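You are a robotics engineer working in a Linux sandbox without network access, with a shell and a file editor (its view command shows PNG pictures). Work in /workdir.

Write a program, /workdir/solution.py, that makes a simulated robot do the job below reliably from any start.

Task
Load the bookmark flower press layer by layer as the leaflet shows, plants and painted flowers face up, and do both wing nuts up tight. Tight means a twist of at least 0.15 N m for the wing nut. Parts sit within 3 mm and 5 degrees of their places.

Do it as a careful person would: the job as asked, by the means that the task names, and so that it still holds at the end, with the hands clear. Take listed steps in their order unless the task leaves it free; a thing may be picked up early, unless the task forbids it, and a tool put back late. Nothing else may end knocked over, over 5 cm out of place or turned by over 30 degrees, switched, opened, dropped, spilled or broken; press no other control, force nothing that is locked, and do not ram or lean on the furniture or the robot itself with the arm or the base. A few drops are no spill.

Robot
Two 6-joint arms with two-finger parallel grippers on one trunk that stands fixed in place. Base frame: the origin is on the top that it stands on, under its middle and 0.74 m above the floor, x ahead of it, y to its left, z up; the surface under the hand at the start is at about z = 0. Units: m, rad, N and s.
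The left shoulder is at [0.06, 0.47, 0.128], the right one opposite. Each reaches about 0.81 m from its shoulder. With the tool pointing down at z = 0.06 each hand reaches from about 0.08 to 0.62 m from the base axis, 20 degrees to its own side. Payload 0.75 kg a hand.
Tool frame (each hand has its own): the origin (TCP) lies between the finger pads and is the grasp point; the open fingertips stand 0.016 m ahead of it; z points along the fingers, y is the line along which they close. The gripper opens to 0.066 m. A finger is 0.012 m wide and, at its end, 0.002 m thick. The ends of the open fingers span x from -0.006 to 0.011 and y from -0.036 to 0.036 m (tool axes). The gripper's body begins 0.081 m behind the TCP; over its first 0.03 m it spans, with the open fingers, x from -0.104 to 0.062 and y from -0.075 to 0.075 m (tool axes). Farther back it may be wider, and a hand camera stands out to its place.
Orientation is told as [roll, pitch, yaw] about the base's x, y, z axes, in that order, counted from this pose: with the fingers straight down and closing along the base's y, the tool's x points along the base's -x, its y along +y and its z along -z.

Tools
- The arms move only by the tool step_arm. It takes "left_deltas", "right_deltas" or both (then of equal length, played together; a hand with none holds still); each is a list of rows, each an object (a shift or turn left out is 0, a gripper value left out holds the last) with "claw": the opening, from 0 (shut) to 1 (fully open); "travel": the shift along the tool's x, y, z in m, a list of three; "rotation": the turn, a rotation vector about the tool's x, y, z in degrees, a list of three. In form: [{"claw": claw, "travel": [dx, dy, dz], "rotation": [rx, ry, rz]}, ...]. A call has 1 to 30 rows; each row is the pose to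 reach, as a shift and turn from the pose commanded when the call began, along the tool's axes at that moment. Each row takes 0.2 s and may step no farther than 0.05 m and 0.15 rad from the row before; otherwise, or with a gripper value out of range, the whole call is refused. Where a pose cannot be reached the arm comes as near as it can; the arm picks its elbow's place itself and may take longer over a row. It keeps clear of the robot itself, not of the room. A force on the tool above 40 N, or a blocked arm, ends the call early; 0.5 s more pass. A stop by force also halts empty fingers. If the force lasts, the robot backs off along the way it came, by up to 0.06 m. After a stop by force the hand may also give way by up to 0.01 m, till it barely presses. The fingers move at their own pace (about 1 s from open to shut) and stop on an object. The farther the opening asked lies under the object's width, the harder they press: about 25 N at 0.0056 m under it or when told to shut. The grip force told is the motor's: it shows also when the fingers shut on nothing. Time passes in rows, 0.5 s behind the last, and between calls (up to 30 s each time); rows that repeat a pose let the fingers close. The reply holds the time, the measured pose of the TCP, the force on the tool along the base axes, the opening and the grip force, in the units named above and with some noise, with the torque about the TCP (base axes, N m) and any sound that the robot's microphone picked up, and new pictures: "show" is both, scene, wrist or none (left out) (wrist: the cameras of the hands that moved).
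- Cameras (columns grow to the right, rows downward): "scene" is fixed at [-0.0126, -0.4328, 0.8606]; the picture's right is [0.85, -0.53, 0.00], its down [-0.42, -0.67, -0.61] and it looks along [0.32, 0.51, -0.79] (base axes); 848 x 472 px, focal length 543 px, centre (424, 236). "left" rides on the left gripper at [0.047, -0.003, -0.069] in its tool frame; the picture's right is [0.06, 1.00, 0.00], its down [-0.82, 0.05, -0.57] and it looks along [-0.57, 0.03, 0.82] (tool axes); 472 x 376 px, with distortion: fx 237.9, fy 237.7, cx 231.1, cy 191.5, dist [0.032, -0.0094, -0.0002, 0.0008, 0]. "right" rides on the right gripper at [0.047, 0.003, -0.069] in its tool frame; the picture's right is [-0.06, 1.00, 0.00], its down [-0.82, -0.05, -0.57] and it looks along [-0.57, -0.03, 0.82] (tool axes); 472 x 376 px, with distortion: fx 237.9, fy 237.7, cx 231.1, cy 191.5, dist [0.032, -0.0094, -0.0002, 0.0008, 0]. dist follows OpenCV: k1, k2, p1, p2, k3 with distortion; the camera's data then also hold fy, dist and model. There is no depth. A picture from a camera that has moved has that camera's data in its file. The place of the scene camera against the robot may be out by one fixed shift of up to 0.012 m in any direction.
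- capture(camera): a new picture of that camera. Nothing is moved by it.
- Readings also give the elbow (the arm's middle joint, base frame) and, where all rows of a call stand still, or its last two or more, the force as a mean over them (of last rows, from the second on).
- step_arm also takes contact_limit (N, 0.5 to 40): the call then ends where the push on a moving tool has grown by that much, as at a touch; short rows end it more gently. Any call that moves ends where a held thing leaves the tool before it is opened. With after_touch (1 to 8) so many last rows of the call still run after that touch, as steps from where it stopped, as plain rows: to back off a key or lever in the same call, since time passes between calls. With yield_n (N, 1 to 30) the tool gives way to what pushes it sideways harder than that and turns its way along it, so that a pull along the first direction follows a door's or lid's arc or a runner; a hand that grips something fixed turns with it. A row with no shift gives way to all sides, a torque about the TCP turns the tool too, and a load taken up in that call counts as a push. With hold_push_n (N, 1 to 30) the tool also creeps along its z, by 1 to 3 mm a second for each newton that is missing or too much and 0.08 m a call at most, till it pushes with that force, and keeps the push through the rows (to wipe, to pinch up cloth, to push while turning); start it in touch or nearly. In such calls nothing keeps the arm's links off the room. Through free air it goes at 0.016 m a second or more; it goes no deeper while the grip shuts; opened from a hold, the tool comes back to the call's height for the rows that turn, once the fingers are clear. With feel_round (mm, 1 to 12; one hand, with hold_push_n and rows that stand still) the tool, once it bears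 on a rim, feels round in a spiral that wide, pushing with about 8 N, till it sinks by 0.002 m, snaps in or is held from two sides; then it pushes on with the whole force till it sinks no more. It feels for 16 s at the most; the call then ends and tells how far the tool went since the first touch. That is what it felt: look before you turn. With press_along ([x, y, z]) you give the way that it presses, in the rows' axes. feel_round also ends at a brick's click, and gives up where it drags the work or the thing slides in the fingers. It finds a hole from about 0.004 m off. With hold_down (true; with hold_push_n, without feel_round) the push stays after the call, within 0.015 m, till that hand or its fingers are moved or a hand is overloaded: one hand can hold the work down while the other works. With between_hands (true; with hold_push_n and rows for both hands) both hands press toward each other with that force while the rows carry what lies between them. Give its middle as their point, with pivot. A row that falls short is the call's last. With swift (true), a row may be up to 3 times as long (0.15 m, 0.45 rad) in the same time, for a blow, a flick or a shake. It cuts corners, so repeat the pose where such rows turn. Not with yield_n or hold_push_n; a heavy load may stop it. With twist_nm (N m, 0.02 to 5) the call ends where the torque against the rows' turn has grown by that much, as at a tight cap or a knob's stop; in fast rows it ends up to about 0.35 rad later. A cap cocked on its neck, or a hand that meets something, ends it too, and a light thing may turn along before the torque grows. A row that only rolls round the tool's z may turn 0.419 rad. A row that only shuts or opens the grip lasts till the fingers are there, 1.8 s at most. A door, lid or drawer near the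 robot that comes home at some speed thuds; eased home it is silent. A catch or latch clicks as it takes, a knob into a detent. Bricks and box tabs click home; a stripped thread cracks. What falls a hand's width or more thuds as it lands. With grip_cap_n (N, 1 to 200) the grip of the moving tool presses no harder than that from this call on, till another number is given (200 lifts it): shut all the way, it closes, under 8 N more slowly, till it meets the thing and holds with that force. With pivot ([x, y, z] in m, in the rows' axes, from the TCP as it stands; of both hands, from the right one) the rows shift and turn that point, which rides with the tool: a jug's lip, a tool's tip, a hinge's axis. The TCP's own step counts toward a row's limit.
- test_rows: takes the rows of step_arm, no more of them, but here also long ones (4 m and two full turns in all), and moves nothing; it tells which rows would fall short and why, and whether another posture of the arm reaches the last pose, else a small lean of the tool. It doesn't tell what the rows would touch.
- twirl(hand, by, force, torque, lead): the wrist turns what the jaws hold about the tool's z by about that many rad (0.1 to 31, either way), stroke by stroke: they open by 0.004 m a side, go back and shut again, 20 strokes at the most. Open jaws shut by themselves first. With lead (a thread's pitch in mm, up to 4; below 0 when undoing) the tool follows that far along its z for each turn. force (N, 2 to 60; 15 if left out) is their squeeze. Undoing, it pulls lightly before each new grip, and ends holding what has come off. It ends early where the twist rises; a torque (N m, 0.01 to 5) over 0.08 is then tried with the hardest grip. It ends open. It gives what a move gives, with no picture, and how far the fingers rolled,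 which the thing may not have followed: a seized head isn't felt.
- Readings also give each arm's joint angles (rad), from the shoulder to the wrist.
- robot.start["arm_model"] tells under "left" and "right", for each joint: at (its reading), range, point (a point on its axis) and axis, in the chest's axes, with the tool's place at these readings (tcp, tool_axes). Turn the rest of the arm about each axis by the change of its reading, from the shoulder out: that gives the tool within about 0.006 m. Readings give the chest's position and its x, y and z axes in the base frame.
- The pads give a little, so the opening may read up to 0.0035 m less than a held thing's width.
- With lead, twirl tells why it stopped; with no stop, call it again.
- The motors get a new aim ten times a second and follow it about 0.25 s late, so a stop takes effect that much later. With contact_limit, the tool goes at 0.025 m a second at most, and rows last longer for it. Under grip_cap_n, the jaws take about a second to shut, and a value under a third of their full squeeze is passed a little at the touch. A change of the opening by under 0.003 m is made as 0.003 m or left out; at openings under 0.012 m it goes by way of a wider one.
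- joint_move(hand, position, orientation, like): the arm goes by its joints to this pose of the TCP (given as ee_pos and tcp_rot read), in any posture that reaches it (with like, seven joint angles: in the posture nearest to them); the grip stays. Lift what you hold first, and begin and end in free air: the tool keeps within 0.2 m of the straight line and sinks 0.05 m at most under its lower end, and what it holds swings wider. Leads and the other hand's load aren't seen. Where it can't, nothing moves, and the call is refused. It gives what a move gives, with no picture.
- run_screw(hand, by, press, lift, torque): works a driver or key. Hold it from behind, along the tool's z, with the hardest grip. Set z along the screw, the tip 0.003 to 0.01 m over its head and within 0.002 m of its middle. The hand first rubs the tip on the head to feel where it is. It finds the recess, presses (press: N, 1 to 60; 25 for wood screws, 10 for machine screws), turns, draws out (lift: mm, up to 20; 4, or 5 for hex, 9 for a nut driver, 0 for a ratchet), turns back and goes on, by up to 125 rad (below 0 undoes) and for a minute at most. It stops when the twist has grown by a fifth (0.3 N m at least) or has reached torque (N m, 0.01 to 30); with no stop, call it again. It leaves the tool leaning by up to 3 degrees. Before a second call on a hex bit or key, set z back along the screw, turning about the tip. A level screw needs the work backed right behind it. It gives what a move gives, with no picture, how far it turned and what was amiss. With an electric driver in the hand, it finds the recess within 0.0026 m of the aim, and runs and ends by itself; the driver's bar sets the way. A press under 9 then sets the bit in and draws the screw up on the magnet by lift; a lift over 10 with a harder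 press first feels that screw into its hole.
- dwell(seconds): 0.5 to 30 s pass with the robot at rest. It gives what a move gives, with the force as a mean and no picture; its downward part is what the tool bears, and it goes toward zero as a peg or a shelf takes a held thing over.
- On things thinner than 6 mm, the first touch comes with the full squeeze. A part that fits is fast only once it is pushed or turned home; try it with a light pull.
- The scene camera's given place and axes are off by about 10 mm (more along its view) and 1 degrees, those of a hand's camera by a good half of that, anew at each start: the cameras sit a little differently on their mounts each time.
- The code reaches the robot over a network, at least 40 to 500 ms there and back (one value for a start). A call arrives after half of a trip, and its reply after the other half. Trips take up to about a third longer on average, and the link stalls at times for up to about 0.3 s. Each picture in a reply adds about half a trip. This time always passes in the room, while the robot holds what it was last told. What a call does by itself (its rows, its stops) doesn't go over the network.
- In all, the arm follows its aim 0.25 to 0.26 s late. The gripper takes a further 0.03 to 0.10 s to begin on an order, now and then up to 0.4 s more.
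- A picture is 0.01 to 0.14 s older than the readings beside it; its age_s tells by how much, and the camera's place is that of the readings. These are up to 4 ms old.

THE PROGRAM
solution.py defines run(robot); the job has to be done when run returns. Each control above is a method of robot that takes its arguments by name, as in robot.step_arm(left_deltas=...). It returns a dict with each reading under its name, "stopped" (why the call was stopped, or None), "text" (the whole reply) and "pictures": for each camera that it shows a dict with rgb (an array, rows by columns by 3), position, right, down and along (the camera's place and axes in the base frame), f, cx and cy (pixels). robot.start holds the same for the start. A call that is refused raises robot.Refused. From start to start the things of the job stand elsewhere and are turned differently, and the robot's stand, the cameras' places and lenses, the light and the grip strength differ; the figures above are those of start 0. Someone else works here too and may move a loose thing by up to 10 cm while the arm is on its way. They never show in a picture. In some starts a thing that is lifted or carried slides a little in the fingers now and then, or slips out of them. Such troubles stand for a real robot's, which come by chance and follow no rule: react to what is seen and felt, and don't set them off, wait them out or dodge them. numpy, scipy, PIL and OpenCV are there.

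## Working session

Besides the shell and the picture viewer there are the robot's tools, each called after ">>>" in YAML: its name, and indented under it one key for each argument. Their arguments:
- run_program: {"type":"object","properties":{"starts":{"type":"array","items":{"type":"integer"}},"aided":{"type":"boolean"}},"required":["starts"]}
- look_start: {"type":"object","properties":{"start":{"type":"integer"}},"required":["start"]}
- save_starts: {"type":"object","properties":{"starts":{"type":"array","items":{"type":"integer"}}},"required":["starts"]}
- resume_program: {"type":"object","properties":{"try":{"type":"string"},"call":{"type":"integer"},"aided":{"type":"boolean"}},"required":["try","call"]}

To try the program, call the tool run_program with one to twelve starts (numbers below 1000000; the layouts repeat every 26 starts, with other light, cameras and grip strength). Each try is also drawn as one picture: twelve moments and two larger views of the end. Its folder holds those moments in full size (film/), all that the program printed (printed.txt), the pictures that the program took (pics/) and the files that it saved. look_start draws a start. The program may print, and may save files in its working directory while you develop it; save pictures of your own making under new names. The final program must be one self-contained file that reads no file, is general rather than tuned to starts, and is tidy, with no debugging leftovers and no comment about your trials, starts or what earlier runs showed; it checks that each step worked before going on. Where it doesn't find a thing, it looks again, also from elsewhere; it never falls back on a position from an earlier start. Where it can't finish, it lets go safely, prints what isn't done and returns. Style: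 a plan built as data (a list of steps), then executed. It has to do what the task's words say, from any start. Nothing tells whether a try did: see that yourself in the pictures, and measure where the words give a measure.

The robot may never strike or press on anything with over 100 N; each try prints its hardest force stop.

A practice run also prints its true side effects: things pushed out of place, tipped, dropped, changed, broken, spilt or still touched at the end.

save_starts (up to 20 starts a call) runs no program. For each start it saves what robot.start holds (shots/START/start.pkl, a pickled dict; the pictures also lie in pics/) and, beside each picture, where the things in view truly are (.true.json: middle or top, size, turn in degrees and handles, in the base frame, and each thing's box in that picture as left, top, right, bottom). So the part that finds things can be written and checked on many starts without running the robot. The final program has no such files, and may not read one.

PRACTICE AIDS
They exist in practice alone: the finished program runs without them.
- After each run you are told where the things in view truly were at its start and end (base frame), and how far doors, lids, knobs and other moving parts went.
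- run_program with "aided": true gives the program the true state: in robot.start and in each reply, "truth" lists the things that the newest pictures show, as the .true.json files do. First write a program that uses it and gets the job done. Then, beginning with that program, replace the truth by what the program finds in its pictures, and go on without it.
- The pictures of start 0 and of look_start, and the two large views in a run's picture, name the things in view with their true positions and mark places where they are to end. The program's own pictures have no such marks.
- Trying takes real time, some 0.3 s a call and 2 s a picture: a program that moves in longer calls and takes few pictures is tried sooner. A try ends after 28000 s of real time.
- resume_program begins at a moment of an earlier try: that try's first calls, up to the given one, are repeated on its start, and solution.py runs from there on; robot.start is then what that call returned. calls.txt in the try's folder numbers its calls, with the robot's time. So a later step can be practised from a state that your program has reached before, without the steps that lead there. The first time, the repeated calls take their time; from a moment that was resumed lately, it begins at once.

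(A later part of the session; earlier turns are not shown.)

```bash
cd /workdir && cat src/h_arm.py src/g_room.py
```

```text
# ---------------------------------------------------------------- the arms

class Trouble(Exception):
    """A step did not work out; the message says how."""


TRAVEL_HEIGHT = 0.108


def tool_at(origin, heading, lean=0.0):
    """A tool pose with the fingers down and its camera looking toward heading; lean tips the fingers that way."""
    return frame(turn([0, 0, heading]) @ turn([0, -lean, 0]) @ TOOL_DOWN, origin)


class Arm:
    """One arm, moved in the mat's frame.

    Every picture of the grid refines a filter over the arm's place against the mat, the offsets of its
    joints and the seat of its camera, so that the readings give the true pose between pictures.
    """

    DRAG = np.array([0.003, 0.012, 0.005, 0.002, 0.003, 0.004])
    SCATTER = np.array([0.001, 0.002, 0.0015, 0.0025, 0.003, 0.002])
    SAG = np.array([0.0, -0.017, -0.007, 0.0, 0.0, 0.0])

    def __init__(self, rig, hand):
        start = rig.robot.start
        self.rig, self.hand = rig, hand
        self.side = 1 if hand == 'left' else -1
        self.chain = Chain(start['arm_model'][hand], frame(np.array(start['chest axes']).T, start['chest position']))
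        self.place = np.eye(4)
        self.offsets = np.zeros(6)
        self.mount = None
        self.cover = None
        self.sag = self.SAG.copy()
        self.read(start)
        self.aim = self.joints + self.sag
        self.looked_from = self.joints

    def read(self, reply):
        self.told = frame(Rotation.from_euler('xyz', reply[self.hand + '_tcp_rot']).as_matrix() @ TOOL_DOWN,
                          reply[self.hand + '_ee_pos'])
        rough = np.array(reply[self.hand + '_joint angles'])[Chain.JOINTS]
        fine = self.chain.solve(self.told, rough)
        self.joints = fine if fine is not None and np.abs(fine - rough).max() < 0.012 else rough
        self.gap = reply[self.hand + '_finger_gap']
        self.force = np.array(reply[self.hand + '_contact_force'])

    def pose_at(self, joints):
        return self.place @ self.chain.forward(joints + self.offsets)

    @property
    def pose(self):
        return self.pose_at(self.joints)

    def joints_for(self, target, near=None):
        """The readings at which the tool truly is at target; None where it can't be."""
        local = inverse(self.place) @ target
        if near is None:
            out = local[:2, 3] - self.chain.points[0, :2]
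            swing = np.arctan2(out[1], out[0]) * self.chain.axes[0, 2]
            near = np.array([swing, 0.2, 1.5, 0.0, 1.4, 0.0])
        joints = self.chain.solve(local, near + self.offsets)
        return None if joints is None else joints - self.offsets

    def slack(self, target):
        """How far (rad) the joints stay from their ends and from a stretched elbow at target."""
        joints = self.joints_for(target)
        if joints is None:
            return -1.0
        joints[5] = wrap(joints[5])
        room = np.minimum(joints - self.chain.limits[:, 0], self.chain.limits[:, 1] - joints)
        return float(min(room.min(), joints[2] - 0.35, joints[4] - 0.25, 1.9 - abs(joints[3])))

    def hull(self, target, gap):
        """Points over the fingers, the gripper and the forearm with the tool at target."""
        points = apply(target, np.vstack([finger_points(gap), BODY]))
        joints = self.joints_for(target)
        if joints is None:
            return points
        elbow, wrist = apply(self.place, self.chain.links(joints + self.offsets)[1][[2, 4]])
        forearm = np.linspace(elbow, wrist, 10)[:, None] + 0.035 * np.vstack([np.eye(3), -np.eye(3)])
        return np.vstack([points, forearm.reshape(-1, 3)])

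    # ------------------------------------------------------------ seeing

    def picture(self, reply=None):
        if reply is None:
            reply = self.rig.call('capture', camera=self.hand)
        return View(reply['pictures'][self.hand])

    def calibrate(self, view):
        """Seats the camera by the fingertips and the arm by the mat; tells whether both were made out."""
        mount, mount_cover, share = fit_mount([(view, self.gap)], inverse(self.told) @ view.told)
        if share < 0.7:
            return False
        hide_fingers(view, mount, self.gap)
        camera = Grid(view).first_fix(self.told @ mount)
        if camera is None:
            return False
        place = camera @ inverse(self.told @ mount)
        self.mount = mount
        self.place = flat_frame(0, 0, 0, yaw_of(place))
        self.place[:2, 3] = camera[:2, 3] - (self.place @ self.told @ mount)[:2, 3]
        self.cover = np.diag(np.square([0.03, 0.03, 0.002, 0.005, 0.005, 0.06,
                                        0.025, 0.015, 0.015, 0.035, 0.03, 0.05] + [0.0] * 6))
        self.cover[12:, 12:] = mount_cover
        self._absorb(camera, np.diag(np.square([0.002] * 3 + [0.005] * 3)))
        return True

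    def _changed(self, change):
        return nudged(self.place, change[:6]), self.offsets + change[6:12], nudged(self.mount, change[12:])

    def _camera(self):
        """Where the filter puts the camera, and how that depends on the filter's state."""
        camera = self.pose @ self.mount
        columns = []
        for change in 1e-5 * np.eye(18):
            place, offsets, mount = self._changed(change)
            columns.append(difference(place @ self.chain.forward(self.joints + offsets) @ mount, camera) / 1e-5)
        return camera, np.array(columns).T

    def _absorb(self, seen, noise):
        cover = self.cover
        change = np.zeros(18)
        for _ in range(3):
            camera, slope = self._camera()
            gain = cover @ slope.T @ np.linalg.inv(slope @ cover @ slope.T + noise)
            step = gain @ (difference(seen, camera) + slope @ change) - change
            self.place, self.offsets, self.mount = self._changed(step)
            change += step
        self.cover = (np.eye(18) - gain @ slope) @ cover

    def look(self, reply=None):
        """A new picture, with the camera's true pose."""
        view = self.picture(reply)
        hide_fingers(view, self.mount, self.gap)
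        drift = 0.0004 + 0.001 * min(np.abs(self.joints - self.looked_from).max(), 1.0)
        self.looked_from = self.joints
        self.cover[6:12, 6:12] += drift ** 2 * np.eye(6)
        guess, slope = self._camera()
        doubt = slope @ self.cover @ slope.T
        seen, cover, count = Grid(view).locate(guess, 2 * np.sqrt(np.diag(doubt)) + ([0.003] * 3 + [0.012] * 3))
        noise = 0.5 * cover + np.diag(np.square([0.0001] * 3 + [0.0005] * 3))
        surprise = difference(seen, guess)
        odd = surprise @ np.linalg.solve(doubt + noise, surprise)
        view.on_grid = count >= 150 and np.linalg.norm(surprise[:3]) < 0.022
        if view.on_grid:
            if odd > 30:
                self.cover[6:12, 6:12] += drift ** 2 * min(odd / 6, 100) * np.eye(6)
            self._absorb(seen, noise)
        view.pose = self.pose @ self.mount
        view.tool = self.pose
        trace('look', self.hand, 'n', count, 'surprise', surprise * 1e3, 'odd %.0f' % odd, 'tool', view.tool[:3, 3] * 1e3, view=view)
        return view

    # ------------------------------------------------------------ moving

    def send(self, aims, claw=None, show=False, **options):
        """Plays rows of joint aims; raises Trouble where the arm is stopped or falls short."""
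        reply = None
        for first in range(0, len(aims), 30):
            origin = inverse(self.chain.forward(self.aim))
            rows = []
            for aim in aims[first:first + 30]:
                step = origin @ self.chain.forward(aim)
                rows.append({'travel': step[:3, 3].tolist(), 'rotation': np.degrees(turn_of(step)).tolist()})
                if claw is not None:
                    rows[-1]['claw'] = float(np.clip(claw / FULL_GAP, 0.0, 1.0))
            last = first + 30 >= len(aims)
            reply = self.rig.call('step_arm', show='wrist' if show and last else 'none',
                                  **{self.hand + '_deltas': rows}, **options)
            self.aim = np.array(aims[first:first + 30][-1])
            trace_joints(self, rows)
            short = [key for key in reply if 'out of reach' in key]
            if reply['stopped'] or short:
                self.aim = self.joints.copy()
                raise Trouble(f"the {self.hand} arm stopped: {reply['stopped'] or reply[short[0]]}")
        return reply

    def path(self, targets, pace):
        """Readings along straight lines through the targets, a row apart."""
        joints, pose, rows = self.joints, self.pose, []
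        for target in targets:
            goal = self.joints_for(target)
            if goal is not None:
                goal[5] = wrap(goal[5])
            if goal is None or abs(goal[5]) > self.chain.limits[5, 1] - 0.02:
                raise Trouble(f'the {self.hand} arm cannot reach {np.round(target[:3, 3], 3)}')
            swept = [self.pose_at(joints + (goal - joints) * k / 8) for k in range(9)]
            turned = max(np.linalg.norm(difference(a, b)[3:]) for a, b in zip(swept, swept[1:])) * 8
            count = int(np.ceil(max(np.linalg.norm(target[:3, 3] - pose[:3, 3]) / pace, turned / 0.115, 1)))
            for share in np.arange(1, count + 1) / count:
                between = joints + (goal - joints) * share
                on_line = frame(self.pose_at(between)[:3, :3], pose[:3, 3] + (target - pose)[:3, 3] * share)
                exact = self.joints_for(on_line, between)
                rows.append(between if exact is None else exact)
            joints, pose = goal, target
        return rows

    def follow(self, rows, hold=1, **options):
        """Leads the joints through these readings, with their friction made up for."""
        before, aims = self.joints, []
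        reached, lead = before, np.clip(self.aim - before - self.sag, -self.DRAG, self.DRAG)
        way = np.zeros(6)
        for joints in rows:
            moving = np.abs(joints - reached) > 0.5 * self.SCATTER
            way = np.where(moving, np.sign(joints - reached), way)
            lead = np.where(moving, way * self.DRAG, lead)
            reached = np.where(moving, joints, reached)
            aims.append(reached + self.sag + lead)
        reply = self.send(aims + aims[-1:] * hold, **options)
        slid = (self.joints - before) * way > 2 * self.SCATTER
        self.sag += 0.4 * slid * np.clip(self.aim - self.joints - lead - self.sag, -0.01, 0.01)
        return reply

    def go(self, *targets, pace=0.035, **options):
        return self.follow(self.path(targets, pace), **options)

    def rise(self, height, **options):
        """Lifts the tool straight up till its point is at this height."""
        if self.pose[2, 3] < height - 0.004:
            return self.go(shifted(self.pose, [0, 0, height - self.pose[2, 3]]), **options)

    def over_to(self, target, look=True, **options):
        """Goes to a pose by way of free air, and looks there."""
        height = max(TRAVEL_HEIGHT, min(target[2, 3], self.pose[2, 3]))
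        stops = [shifted(pose, [0, 0, height - pose[2, 3]]) for pose in (self.pose, target) if pose[2, 3] < height - 0.004]
        if np.linalg.norm((target - self.pose)[:2, 3]) < 0.015 and np.linalg.norm(difference(target, self.pose)[3:]) < 0.2:
            stops = []
        return (self.go_and_look if look else self.go)(*stops, target, **options)

    def go_and_look(self, *targets, **options):
        return self.look(self.go(*targets, show=True, hold=2, **options))

    def grip(self, gap, **options):
        return self.send([self.aim] * 3, claw=gap, **options)

    def sunk(self, joints, points, height):
        """The joints with the shoulder alone turned till the points are at this mean height."""
        joints = joints.copy()
        for _ in range(2):
            here, lower = (apply(self.pose_at(joints + [0, step, 0, 0, 0, 0]), points)[:, 2].mean() for step in (0, 1e-3))
            joints[1] += 1e-3 * (height - here) / (lower - here)
        return joints

    def misfit(self, joints, target, points, limits, above):
        """The errors of points riding with the tool, and of its lean and height, each over its limit."""
        wanted = apply(target, points)
        height = apply(self.pose_at(joints), points)[:, 2].mean() - wanted[:, 2].mean()
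        if above:
            joints = self.sunk(joints, points, wanted[:, 2].mean())
        pose = self.pose_at(joints)
        errors = (apply(pose, points) - wanted) / [limits[0], limits[0], limits[1]]
        return errors, np.r_[difference(pose, target)[3:] / limits[2], (height - above) / (0.55 * above) if above else 0]

    def dip(self, points, height):
        """Lowers the points to a height by the shoulder alone, so that no other joint can slip them aside."""
        for extra in (0.0, 0.001, 0.002):
            start = self.joints
            goal = self.sunk(start, points, height - extra)
            self.follow([start + (goal - start) * share for share in (0.25, 0.5, 0.75, 1.0)])
            if apply(self.pose, points)[:, 2].mean() < height + 0.0008:
                return

    def settle(self, target, points=((0, 0, TIP),), limits=(0.0006, 0.0015, 0.03), above=0.0, tries=14):
        """Nudges the sticky joints till the points are within the limits (sideways, in height, lean).

        With above, the tool stays about that far over the target, placed so that a dip will bring it there.
        """
        boost, asked = np.zeros(6), np.zeros(6)
        for attempt in range(tries + 1):
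            errors, lean = self.misfit(self.joints, target, points, limits, above)
            worst = max(np.linalg.norm(errors[:, :2], axis=1).max(), np.abs(errors[:, 2]).max(), np.abs(lean).max())
            if worst <= 1.0 or attempt == tries:
                trace('settle', attempt, 'worst %.2f' % worst)
                return worst <= 1.0
            error = np.r_[errors.ravel(), lean]
            slope = np.array([np.concatenate(self.misfit(self.joints + step, target, points, limits, above), None)
                              - error for step in 1e-5 * np.eye(6)]).T / 1e-5
            best, change = np.inf, None
            for chosen in map(np.array, itertools.product((False, True), repeat=6)):
                if chosen.any():
                    step = np.linalg.lstsq(slope[:, chosen], -error, rcond=None)[0]
                    cost = np.sum((error + slope[:, chosen] @ step) ** 2)
                    cost += np.sum((slope * self.SCATTER)[:, chosen] ** 2)
                    if cost < best:
                        best, change = cost, np.zeros(6)
                        change[chosen] = step
            way, before = np.sign(change), self.joints
            boost = np.where(way == asked, boost, 0.0)
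            aim = np.where(way == 0, self.aim, before + change + self.sag + way * (self.DRAG + boost))
            self.send([(self.aim + aim) / 2, aim])
            moved = (self.joints - before) * way
            boost = np.where(moved < 0.4 * np.abs(change), boost + 0.8 * self.SCATTER + 0.3 * np.abs(change), 0.0)
            asked = way
            slid = moved > self.SCATTER
            self.sag += 0.3 * slid * np.clip(self.aim - self.joints - way * self.DRAG - self.sag, -0.01, 0.01)

    def reset_to(self, told):
        """Goes by the joints to a pose as the readings give it, after which the aim is known exactly."""
        angles = Rotation.from_matrix(told[:3, :3] @ TOOL_DOWN).as_euler('xyz')
        like = np.insert(self.chain.solve(told, self.joints), 2, 0.0)
        self.rig.call('joint_move', hand=self.hand, position=told[:3, 3].tolist(), orientation=angles.tolist(),
                      like=like.tolist())
        aim = self.chain.solve(told, self.joints)
        self.aim = self.joints + self.sag if aim is None else aim


class Rig:
    """The robot with both its arms."""

    def __init__(self, robot):
        self.robot = robot
        self.arms = {hand: Arm(self, hand) for hand in ('left', 'right')}

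    def call(self, control, **arguments):
        try:
            reply = getattr(self.robot, control)(**arguments)
        except self.robot.Refused as refusal:
            raise Trouble(f'{control} was refused: {refusal}') from refusal
        for arm in self.arms.values():
            if arm.hand + '_ee_pos' in reply:
                arm.read(reply)
        record(control, arguments, reply)
        return reply


# ---------------------------------------------------------------- keeping clear

def box_points(low, high, step):
    """Points over the faces of a box."""
    axes = [np.linspace(a, b, int(np.ceil((b - a) / step)) + 1) for a, b in zip(low, high)]
    points = np.stack(np.meshgrid(*axes), -1).reshape(-1, 3)
    return points[(np.isclose(points, low) | np.isclose(points, high)).any(1)]


BODY = np.vstack([box_points((-0.036, -0.075, -0.111), (0.036, 0.075, -0.081), 0.02),
                  box_points((0.035, -0.016, -0.095), (0.064, 0.016, -0.06), 0.02),
                  box_points((-0.118, -0.026, -0.16), (-0.04, 0.026, -0.1), 0.02),
                  box_points((-0.04, -0.04, -0.24), (0.04, 0.04, -0.111), 0.03)])


def finger_points(gap, depths=(0, 0.004, 0.008, 0.014, 0.021, 0.03, 0.04, 0.05, 0.065, 0.08)):
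    """Points over both fingers at these distances from their ends, in the tool's frame."""
    return np.array([(x, side * (gap / 2 + y), TIP - depth) for depth in depths for side in (-1, 1)
                     for x in np.linspace(max(-0.002 - 0.35 * depth, -0.022), min(0.0085 + 0.19 * depth, 0.022), 3)
                     for y in (0, min(0.002 + 0.49 * depth, 0.025))])


class Block:
    """A box to keep clear of."""

    def __init__(self, pose, low, high):
        self.back = inverse(pose @ frame(None, (np.array(low) + high) / 2))
        self.half = (np.array(high) - low) / 2

    def distance(self, points):
        beyond = np.abs(apply(self.back, points)) - self.half
        return float((np.linalg.norm(np.maximum(beyond, 0), axis=1) + np.minimum(beyond.max(1), 0)).min())


def floor_under(points):
    return np.where((np.abs(points[..., :2]) < MAT_HALF + 0.001).all(-1), MAT_TOP, 0.0)


def headroom(points):
    return float((points[:, 2] - floor_under(points)).min())


def cluttered(view, points):
    """The share of the points at which the picture shows something other than bare mat or table."""
    pixels = view.project(points)
    colours = sample(cv2.medianBlur(view.rgb, 5), pixels)
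    taken = ~materials(colours)['ground'] & (colours.max(1) > 45) & (blueness(colours) < 0.12)
    return float((taken & view.clear(pixels)).mean())


LEAFLET = Block(frame(turn([0, np.radians(20), 0]), (MAT_HALF[0] + 0.002, 0, 0)), (0, -0.23, 0), (0.1, 0.23, 0.3))
```

```bash
cd /workdir && cat src/m_job.py src/w_debug.py
```

```text
# ---------------------------------------------------------------- the workplace

class Grasp:
    """A way to take a part: by which arm, with the tool where, and how wide the fingers open and close."""

    def __init__(self, arm, tool, part_pose, width, opening, cost=0.0):
        self.arm, self.tool, self.width, self.opening, self.cost = arm, tool, width, opening, cost
        self.held = inverse(tool) @ part_pose


class Bench:
    """What is known of the things on the table, and looking for them."""

    FIRST_LOOKS = [((0.24, 0.27, 0.22), -0.3), ((0.3, 0.24, 0.25), -0.4), ((0.24, 0.33, 0.2), -0.15)]
    SEARCH_LOOKS = [((-0.04, 0.13, 0.17), -1.57, -0.1), ((-0.13, 0.27, 0.22), 0.0, -0.3),
                    ((-0.19, 0.12, 0.2), -1.57, -0.35), ((-0.17, 0.1, 0.2), 0.0, -0.3),
                    ((-0.01, 0.33, 0.2), -1.57, -0.2), ((0.05, 0.12, 0.2), -1.57, -0.3),
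                    ((-0.17, 0.3, 0.2), -1.57, -0.3), ((-0.02, 0.24, 0.22), 0.0, -0.3)]

    def __init__(self, robot):
        self.rig = Rig(robot)
        self.arms = list(self.rig.arms.values())
        self.parts = []
        self.press = None
        self.stack = []
        self.busy = set()

    @property
    def stack_top(self):
        return BASE_TOP + sum(SHAPES[kind].height for kind in self.stack)

    def bolt(self, end):
        """The tip of the bolt at the left (1) or right (-1) end of the press."""
        return apply(self.press, [end * HOLE_SPAN / 2, 0, BOLT_TOP - BASE_TOP])

    def calibrate(self):
        for arm in sorted(self.arms, key=lambda a: -a.side * a.told[1, 3]):
            for (x, y, z), lean in self.FIRST_LOOKS:
                arm.reset_to(tool_at((x, y * arm.side, z), 0.0, lean))
                reply = self.rig.call('capture', camera=arm.hand)
                if arm.calibrate(arm.picture(reply)):
                    self.note(arm.look(reply))
                    break
            else:
                raise Trouble(f'the {arm.hand} camera does not make out the mat')

    # ------------------------------------------------------------ sharing the space

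    def rest(self, arm):
        arm.over_to(tool_at((-0.08, 0.36 * arm.side, 0.19), 0.0), look=False)
        self.busy.discard(arm)

    def use(self, arm):
        """Sends the other arm out of the way."""
        for other in self.arms:
            if other is not arm and (other in self.busy or abs(other.pose[1, 3]) < 0.33):
                self.rest(other)
        self.busy.add(arm)

    def blocks(self, arm, without=None):
        """The things to keep clear of."""
        blocks = [LEAFLET, Block(arm.place, (-0.047, -0.047, 0), (0.047, 0.047, 0.06)),
                  Block(arm.place, (-0.022, -0.022, 0), (0.022, 0.022, 1.0))]
        if self.press is not None and without != 'press':
            blocks.append(Block(self.press, (*-BASE.half, -BASE_TOP), (*BASE.half, self.stack_top - BASE_TOP)))
            blocks += [Block(frame(None, self.bolt(end)), (-0.017, -0.017, -BOLT_TOP), (0.017, 0.017, 0.01))
                       for end in (-1, 1)]
        return blocks + [Block(part.pose, *part.shape.corners()[[4, 2]]) for part in self.parts if part is not without]

    def clearance(self, arm, tool, gap, without=None):
        points = arm.hull(tool, gap)
        return min(block.distance(points) for block in self.blocks(arm, without))

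    # ------------------------------------------------------------ keeping track of things

    def loose(self, part):
        """Whether a sighting is of a loose part on the table, not of the press or the leaflet."""
        place = part.pose[:3, 3]
        if LEAFLET.distance(place[None]) < 0.005 or np.linalg.norm(place - part.view.pose[:3, 3]) > 0.42:
            return False
        if self.press is None or part.kind == 'base':
            return True
        sight = np.linspace(place, part.view.pose[:3, 3], 60)
        press = Block(self.press, (*-BASE.half, -BASE_TOP), (*BASE.half, self.stack_top - BASE_TOP + 0.003))
        return press.distance(sight) > 0

    def note(self, view, finders=(find_slabs, find_washers)):
        """Takes in the parts that a picture shows, in place of what was known of those spots."""
        seen = [part for finder in finders for part in finder(view)]
        for part in seen:
            if part.kind == 'base' and not self.stack and self.loose(part):
                self.press = flat_frame(*part.pose[:3, 3], np.pi / 2 + wrap(yaw_of(part.pose) - np.pi / 2, np.pi))
        seen = [part for part in seen if part.kind != 'base' and self.loose(part)]
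        self.parts = seen + [old for old in self.parts if self.loose(old) and
                             all(np.linalg.norm((old.pose - new.pose)[:2, 3]) > 0.015 for new in seen)]
        trace('noted', [(p.kind, np.round(p.pose[:3, 3] * 1e3).tolist()) for p in seen])
        return seen

    def search(self, found, what):
        """Looks round with both hands till found() holds."""
        for (x, y, z), heading, lean in self.SEARCH_LOOKS:
            for arm in sorted(self.arms, key=lambda a: a not in self.busy):
                target = tool_at((x, y * arm.side, z), heading * arm.side, lean)
                if found():
                    return
                if arm.slack(target) > 0.1 and self.clearance(arm, target, FULL_GAP) > 0.01:
                    self.use(arm)
                    self.note(arm.over_to(target, claw=FULL_GAP))
        if not found():
            raise Trouble(f'no {what} is to be seen')

    def known(self, kind):
        self.search(lambda: any(part.kind == kind for part in self.parts), kind)
        return [part for part in self.parts if part.kind == kind]

    def survey(self):
        self.calibrate()
        self.search(lambda: self.press is not None, 'press base')

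    def see_press(self, view):
        """Measures the press anew by its top layer and its bolts; tells whether it was made out."""
        shape = SHAPES[self.stack[-1]] if self.stack else BASE
        top = shifted(self.press, [0, 0, self.stack_top - BASE_TOP])
        top, top_share, _ = fit_outline([view], shape, top, ON_MAT * [0.5, 0.5, 1, 1, 1, 0.4], (8, 4, 2))
        guess = flat_frame(*top[:2, 3], BASE_TOP, yaw_of(top))
        press, share, cover = fit_outline([view], Bolts(self.stack_top), guess,
                                          ON_MAT * [0.12, 0.12, 1, 1, 1, 0.12], (3, 2, 1.5, 1.5))
        trace('press', top[:2, 3] * 1e3, '%.2f' % top_share, press[:2, 3] * 1e3, '%.2f %.2f' % (np.degrees(yaw_of(press)), share), np.sqrt(np.diag(cover))[[0, 1, 5]] * 1e3)
        if top_share < 0.4 or share < 0.4:
            return False
        self.press = press
        return True


# ---------------------------------------------------------------- layers and washers

class Loader(Bench):
    """Puts the flat parts over the bolts."""

    GRIP = {STRIP: 12, BOARD: 25, WASHER: 12}
    ENTRY = 0.0045

    def seat(self, arm, shape, end, bottom, held):
        """The pose of a flat part over the bolts, with its underside at this height."""
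        if shape is not WASHER:
            return shifted(self.press, [0, 0, bottom + shape.height - BASE_TOP]) @ flat_frame(0, 0, 0, (arm.side > 0) * np.pi)
        return flat_frame(*self.bolt(end)[:2], bottom + shape.height, -arm.side * np.pi / 4)

    def grasps(self, part, end):
        """The ways to take a flat part that let an arm both fetch it and put it over the bolts."""
        shape = part.shape
        if shape is WASHER:
            level = frame(turn(np.cross([0, 0, 1.0], part.pose[:3, 2])), part.pose[:3, 3])
            ways = [(level @ flat_frame(0, 0, 0, yaw), 0.0, 0.1 * abs(yaw)) for yaw in np.radians([0, 30, -30, 60, -60, 90, -90])]
            depth, opening = 0.005, 0.032
        else:
            offsets = (0.062, 0.075, 0.03) if shape is STRIP else (0.045, 0.062, 0.03, 0.08)
            ways = [(part.pose @ flat_frame(0, 0, 0, yaw), offset, 0.15 * rank)
                    for yaw in (0, np.pi) for rank, offset in enumerate(offsets)]
            depth, opening = 0.009, FULL_GAP
        view = part.view.copy()
        shape.hide(view, part.pose, 2)
        for (pose, offset, cost), lean, arm in itertools.product(ways, (0.0, 0.2, 0.35), self.arms):
            tool = pose @ tool_at((-offset, 0, -depth), 0.0, lean) @ frame(None, (-0.003, 0, -TIP))
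            tips = apply(tool, finger_points(opening, [0]))
            tool = shifted(tool, [0, 0, max(0.0, 0.0008 - headroom(tips))])
            grasp = Grasp(arm, tool, pose, 2 * shape.half[1], opening)
            low, high = (self.seat(arm, shape, end, z, grasp.held) @ inverse(grasp.held) for z in (self.stack_top, 0.1))
            swing = abs(wrap(yaw_of(low) - yaw_of(tool)))
            cost += lean + 0.1 * (arm not in self.busy) + max(0.0, swing - 1.2)
            cost += 8 * cluttered(view, np.c_[tips[:, :2], np.full(len(tips), pose[2, 3] - 0.003)])
            yield cost, grasp, (tool, shifted(tool, [0, 0, 0.08]), low, high)

    def best_grasp(self, part, options):
        """The cheapest of the options whose poses are in easy reach and clear of other things."""
        best = None
        for cost, grasp, poses in sorted(options, key=lambda option: option[0]):
            if best is not None and cost >= best.cost:
                break
            slack = 1.0
            for pose in poses:
                slack = min(slack, grasp.arm.slack(pose)) if slack > 0.08 else slack
            room = self.clearance(grasp.arm, grasp.tool, grasp.opening, part) if slack > 0.08 else 0.0
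            grasp.cost = cost + 3 * max(0.0, 0.4 - slack) + 150 * max(0.0, 0.005 - room)
            if room > 0.001 and (best is None or grasp.cost < best.cost):
                best = grasp
        return best

    def go_over(self, kind, end):
        """Brings a hand over a part of this kind, checks that it is still there, and gives the grasp for it."""
        for _ in range(8):
            choices = [(self.best_grasp(part, self.grasps(part, end)), part) for part in self.known(kind)]
            choices = [choice for choice in choices if choice[0] is not None]
            if not choices:
                raise Trouble(f'the {kind} lies where no hand can take it')
            grasp, part = min(choices, key=lambda c: c[0].cost - end * c[1].pose[1, 3])
            arm = grasp.arm
            self.use(arm)
            self.parts.remove(part)
            view = arm.over_to(shifted(grasp.tool, [0, 0, 0.08]), claw=grasp.opening)
            seen = [new for new in self.note(view, [find_washers if kind == 'washer' else find_slabs])
                    if new.kind == kind and np.linalg.norm((new.pose - part.pose)[:3, 3]) < 0.012]
            grasp = seen and self.best_grasp(seen[0], [o for o in self.grasps(seen[0], end) if o[1].arm is arm])
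            if not grasp:
                continue
            pose = grasp.tool @ grasp.held
            closer = arm.over_to(shifted(grasp.tool, [0, 0, 0.024]))
            if fit_outline([closer], part.shape, pose, ON_MAT, (5, 2))[1] > 0.5:
                pose, _ = fit_lying([view, closer], part.shape, pose)
                grasp.tool = pose @ inverse(grasp.held)
                trace('grasp', kind, arm.hand, pose[:3, 3] * 1e3, np.degrees(yaw_of(pose)), 'held', grasp.held[:3, 3] * 1e3, 'cost %.2f' % grasp.cost)
                self.parts.remove(seen[0])
                return grasp
        raise Trouble(f'the {kind} is not where it was seen')

    def close_on(self, grasp, force):
        """Lowers the open fingers round a part and shuts them."""
        arm, pose = grasp.arm, grasp.tool @ grasp.held
        tips = finger_points(grasp.opening, [0])[[1, 7]]
        arm.settle(shifted(grasp.tool, [0, 0, 0.02]), tips, (0.0015, 0.004, 0.04))
        arm.go(shifted(grasp.tool, [0, 0, 0.001]), pace=0.006)
        arm.settle(grasp.tool, tips, (0.001, 0.0008, 0.04), tries=6)
        arm.grip(0.0, grip_cap_n=force)
        trace('gripped', arm.gap, 'off', difference(arm.pose, grasp.tool) * 1e3)
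        grasp.held = inverse(arm.pose) @ pose
        if abs(arm.gap - grasp.width + 0.001) > 0.0035:
            raise Trouble('the fingers did not close on the part')

    def see_held(self, grasp, shape, view):
        """Measures anew how a part sits in the fingers, since it may have slid."""
        if grasp.arm.gap < grasp.width - 0.005:
            raise Trouble('the part has slipped out of the fingers')
        spread = np.array([0.004, 0.001, 0.005, 0.03, 0.06, 0.02])
        pose, share, _ = fit_outline([view], shape, view.tool @ grasp.held, spread, (8, 4, 2, 1.5), view.tool)
        for slide, pitch in itertools.product((0, -0.007, 0.007), (0.12, -0.12, 0.26, -0.26, 0)):
            if share < 0.7:
                guess = view.tool @ frame(turn([0, pitch, 0]), (slide, 0, 0.002)) @ grasp.held
                fit = fit_outline([view], shape, guess, 2 * spread, axes=view.tool)
                pose, share = (fit[0], fit[1]) if fit[1] > share else (pose, share)
        held = inverse(view.tool) @ pose
        trace('held', difference(held, grasp.held) * 1e3, '%.2f' % share)
        if share < 0.5:
            raise Trouble('the part in the fingers is not to be made out')
        moved = np.abs(apply(held, shape.holes) - apply(grasp.held, shape.holes)).max()
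        grasp.held = held
        return moved

    def thread(self, grasp, shape, end):
        """Lowers a held part till the bolts are in its holes."""
        arm = grasp.arm

        def tool(bottom):
            return self.seat(arm, shape, end, bottom, grasp.held) @ inverse(grasp.held)

        for attempt in range(6):
            aside = [0, 0, 0.03] if shape is WASHER else [-0.06, 0, 0.012]
            view = arm.over_to(shifted(tool(BOLT_TOP + 0.01), aside))
            self.see_held(grasp, shape, view)
            shape.hide(view, view.tool @ grasp.held)
            if not self.see_press(view):
                raise Trouble('the press is not where it was')
            arm.go(shifted(tool(BOLT_TOP + 0.01), [0, 0, aside[2]]))
            self.see_held(grasp, shape, arm.go_and_look(tool(BOLT_TOP + 0.007), pace=0.008))
            for _ in range(3):
                mouths = apply(grasp.held, shape.mouths())
                arm.settle(tool(BOLT_TOP - 0.001), mouths, (0.0005, 0.0015, 0.035), above=0.005)
                if self.see_held(grasp, shape, arm.look()) < 0.0006:
                    break
            arm.dip(mouths, BOLT_TOP - self.ENTRY)
            self.see_held(grasp, shape, arm.look())
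            mouths = apply(arm.pose @ grasp.held, shape.mouths())
            trace('entry', (mouths - apply(self.seat(arm, shape, end, BOLT_TOP, grasp.held), shape.mouths())).ravel() * 1e3, arm.force)
            if mouths[:, 2].max() < BOLT_TOP - 0.0018:
                return
            arm.rise(arm.pose[2, 3] + 0.012, pace=0.004)
        raise Trouble('the holes do not go over the bolts')

    def lower(self, grasp, shape, end):
        """Slides a part down the bolts till the fingers all but touch the stack, and lets it go."""
        arm = grasp.arm
        entered = self.seat(arm, shape, end, BOLT_TOP, grasp.held) @ inverse(grasp.held)
        lowest = min(apply(entered, finger_points(grasp.width, [0]))[:, 2].min(), BOLT_TOP)
        final = shifted(entered, [0, 0, self.stack_top + 0.0015 - lowest])
        way = arm.pose[2, 3] - final[2, 3]
        for left in np.linspace(way, 0, int(np.ceil(way / 0.013)) + 1)[1:]:
            arm.go(shifted(final, [0, 0, left]), pace=0.003)
            trace('lower', difference(arm.pose, final) * 1e3, arm.force)
        arm.grip(grasp.opening)

    def lies_in_place(self, view, shape, end, arm):
        """Whether a picture shows the part flat on the stack, round the bolts."""
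        wanted = self.seat(arm, shape, end, self.stack_top, None)
        pose, share, _ = fit_outline([view], shape, wanted, ON_MAT * [0.1, 0.1, 1, 1, 1, 0.1], (4, 3, 2, 1.5))
        errors = apply(pose, shape.holes) - apply(wanted, shape.holes)
        trace('in place?', errors.ravel() * 1e3, '%.2f' % share)
        return share > 0.45 and np.abs(errors).max() < 0.0035

    def lay(self, kind, end=0):
        shape = SHAPES[kind]
        grasp = self.go_over(kind, end)
        arm = grasp.arm
        self.close_on(grasp, self.GRIP[shape])
        self.see_held(grasp, shape, arm.go_and_look(shifted(arm.pose, [0, 0, 0.025]), pace=0.008))
        self.thread(grasp, shape, end)
        self.lower(grasp, shape, end)
        view = arm.go_and_look(shifted(arm.pose, [0, 0, TRAVEL_HEIGHT - arm.pose[2, 3]]), pace=0.015)
        if not self.lies_in_place(view, shape, end, arm):
            raise Trouble(f'the {kind} does not lie in its place')
        if shape is not WASHER:
            self.stack.append(kind)
            self.see_press(view)


DEBUG = {'calls': 0, 'log': None, 'views': 0, 'time': 0}


def trace(*words, view=None):
    if DEBUG.get('offline'):
        return
    if DEBUG['log'] is None:
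        DEBUG['log'] = open('trace.txt', 'w', buffering=1)
        os.makedirs('views', exist_ok=True)
    text = ' '.join(np.array2string(w, precision=1 if np.abs(w).max() > 0.9 else 3, suppress_small=True, max_line_width=300)
                    if isinstance(w, np.ndarray) and w.size else str(w) for w in words)
    if view is not None:
        DEBUG['views'] += 1
        view.number = DEBUG['views']
        state = dict(view.__dict__, rgb=view.rgb.astype(np.uint8), hidden=np.packbits(view.hidden))
        pickle.dump(state, open('views/%03d.pkl' % DEBUG['views'], 'wb'))
        text = 'v%d ' % DEBUG['views'] + text
    DEBUG['log'].write('c%d t%.0f %s\n' % (DEBUG['calls'], DEBUG['time'], text))


def record(control, arguments, reply):
    DEBUG['calls'] += 1
    DEBUG['time'] = reply.get('time', 0)
    if 'truth' in reply:
        DEBUG['truth'] = reply['truth']
    plain = ('_ee_pos', '_tcp_rot', '_contact_force', '_torque', '_finger_gap', '_grip_force', '_joint angles', '_elbow',
             'chest ', 'time:', 'joints allow', 'pictures', '_mean force', 'truth', 'taken')
    extra = [line for line in reply['text'].split('\n') if line and not any(p in line[:30] for p in plain)]
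    if extra or reply['stopped']:
        trace('NOTE', control, reply['stopped'], extra)


def show_truth(*names):
    for t in DEBUG.get('truth', []):
        if any(n in t['name'] for n in names):
            trace('   TRUTH', t['name'], t['centre'], t.get('yaw'), t.get('tilt'), {k: v for k, v in t.items() if k not in ('name', 'centre', 'yaw', 'tilt', 'size', 'box', 'foot_top_z')} or '')


class _Saver(pickle.Pickler):
    def persistent_id(self, obj):
        if obj is self.robot:
            return 'robot'
        for name, value in globals().items():
            if value is obj and name.isupper() and not isinstance(obj, (int, float, str, tuple, list, dict, np.ndarray)):
                return name
        if isinstance(obj, type) and globals().get(obj.__name__) is obj and obj.__name__ != 'Rotation':
            return obj.__name__
        return None


def save_state(job, label):
    with open('state_%s.pkl' % label, 'wb') as file:
        saver = _Saver(file)
        saver.robot = job.rig.robot
        saver.dump((DEBUG['calls'], job))
    trace('STATE', label, 'saved at call', DEBUG['calls'])


def load_state(robot, path):
    class Loader_(pickle.Unpickler):
        def persistent_load(self, name):
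            return robot if name == 'robot' else globals()[name]
    DEBUG['calls'], job = Loader_(open(path, 'rb')).load()
    return job


def trace_joints(arm, rows):
    if DEBUG.get('offline'):
        return
    if 'jlog' not in DEBUG:
        DEBUG['jlog'] = open('joints.txt', 'w', buffering=1)
    last = DEBUG.get('last' + arm.hand, (arm.aim, arm.joints))
    DEBUG['last' + arm.hand] = (arm.aim.copy(), arm.joints.copy())
    f = lambda v: ' '.join('%6.1f' % x for x in v * 1e3)
    DEBUG['jlog'].write('c%d %s n%d daim %s | dq %s | lag %s | sag %s | gap %.1f F %s\n' % (DEBUG['calls'], arm.hand[0], len(rows), f(arm.aim - last[0]), f(arm.joints - last[1]), f(arm.aim - arm.joints), f(arm.sag), arm.gap * 1e3, arm.force))
```

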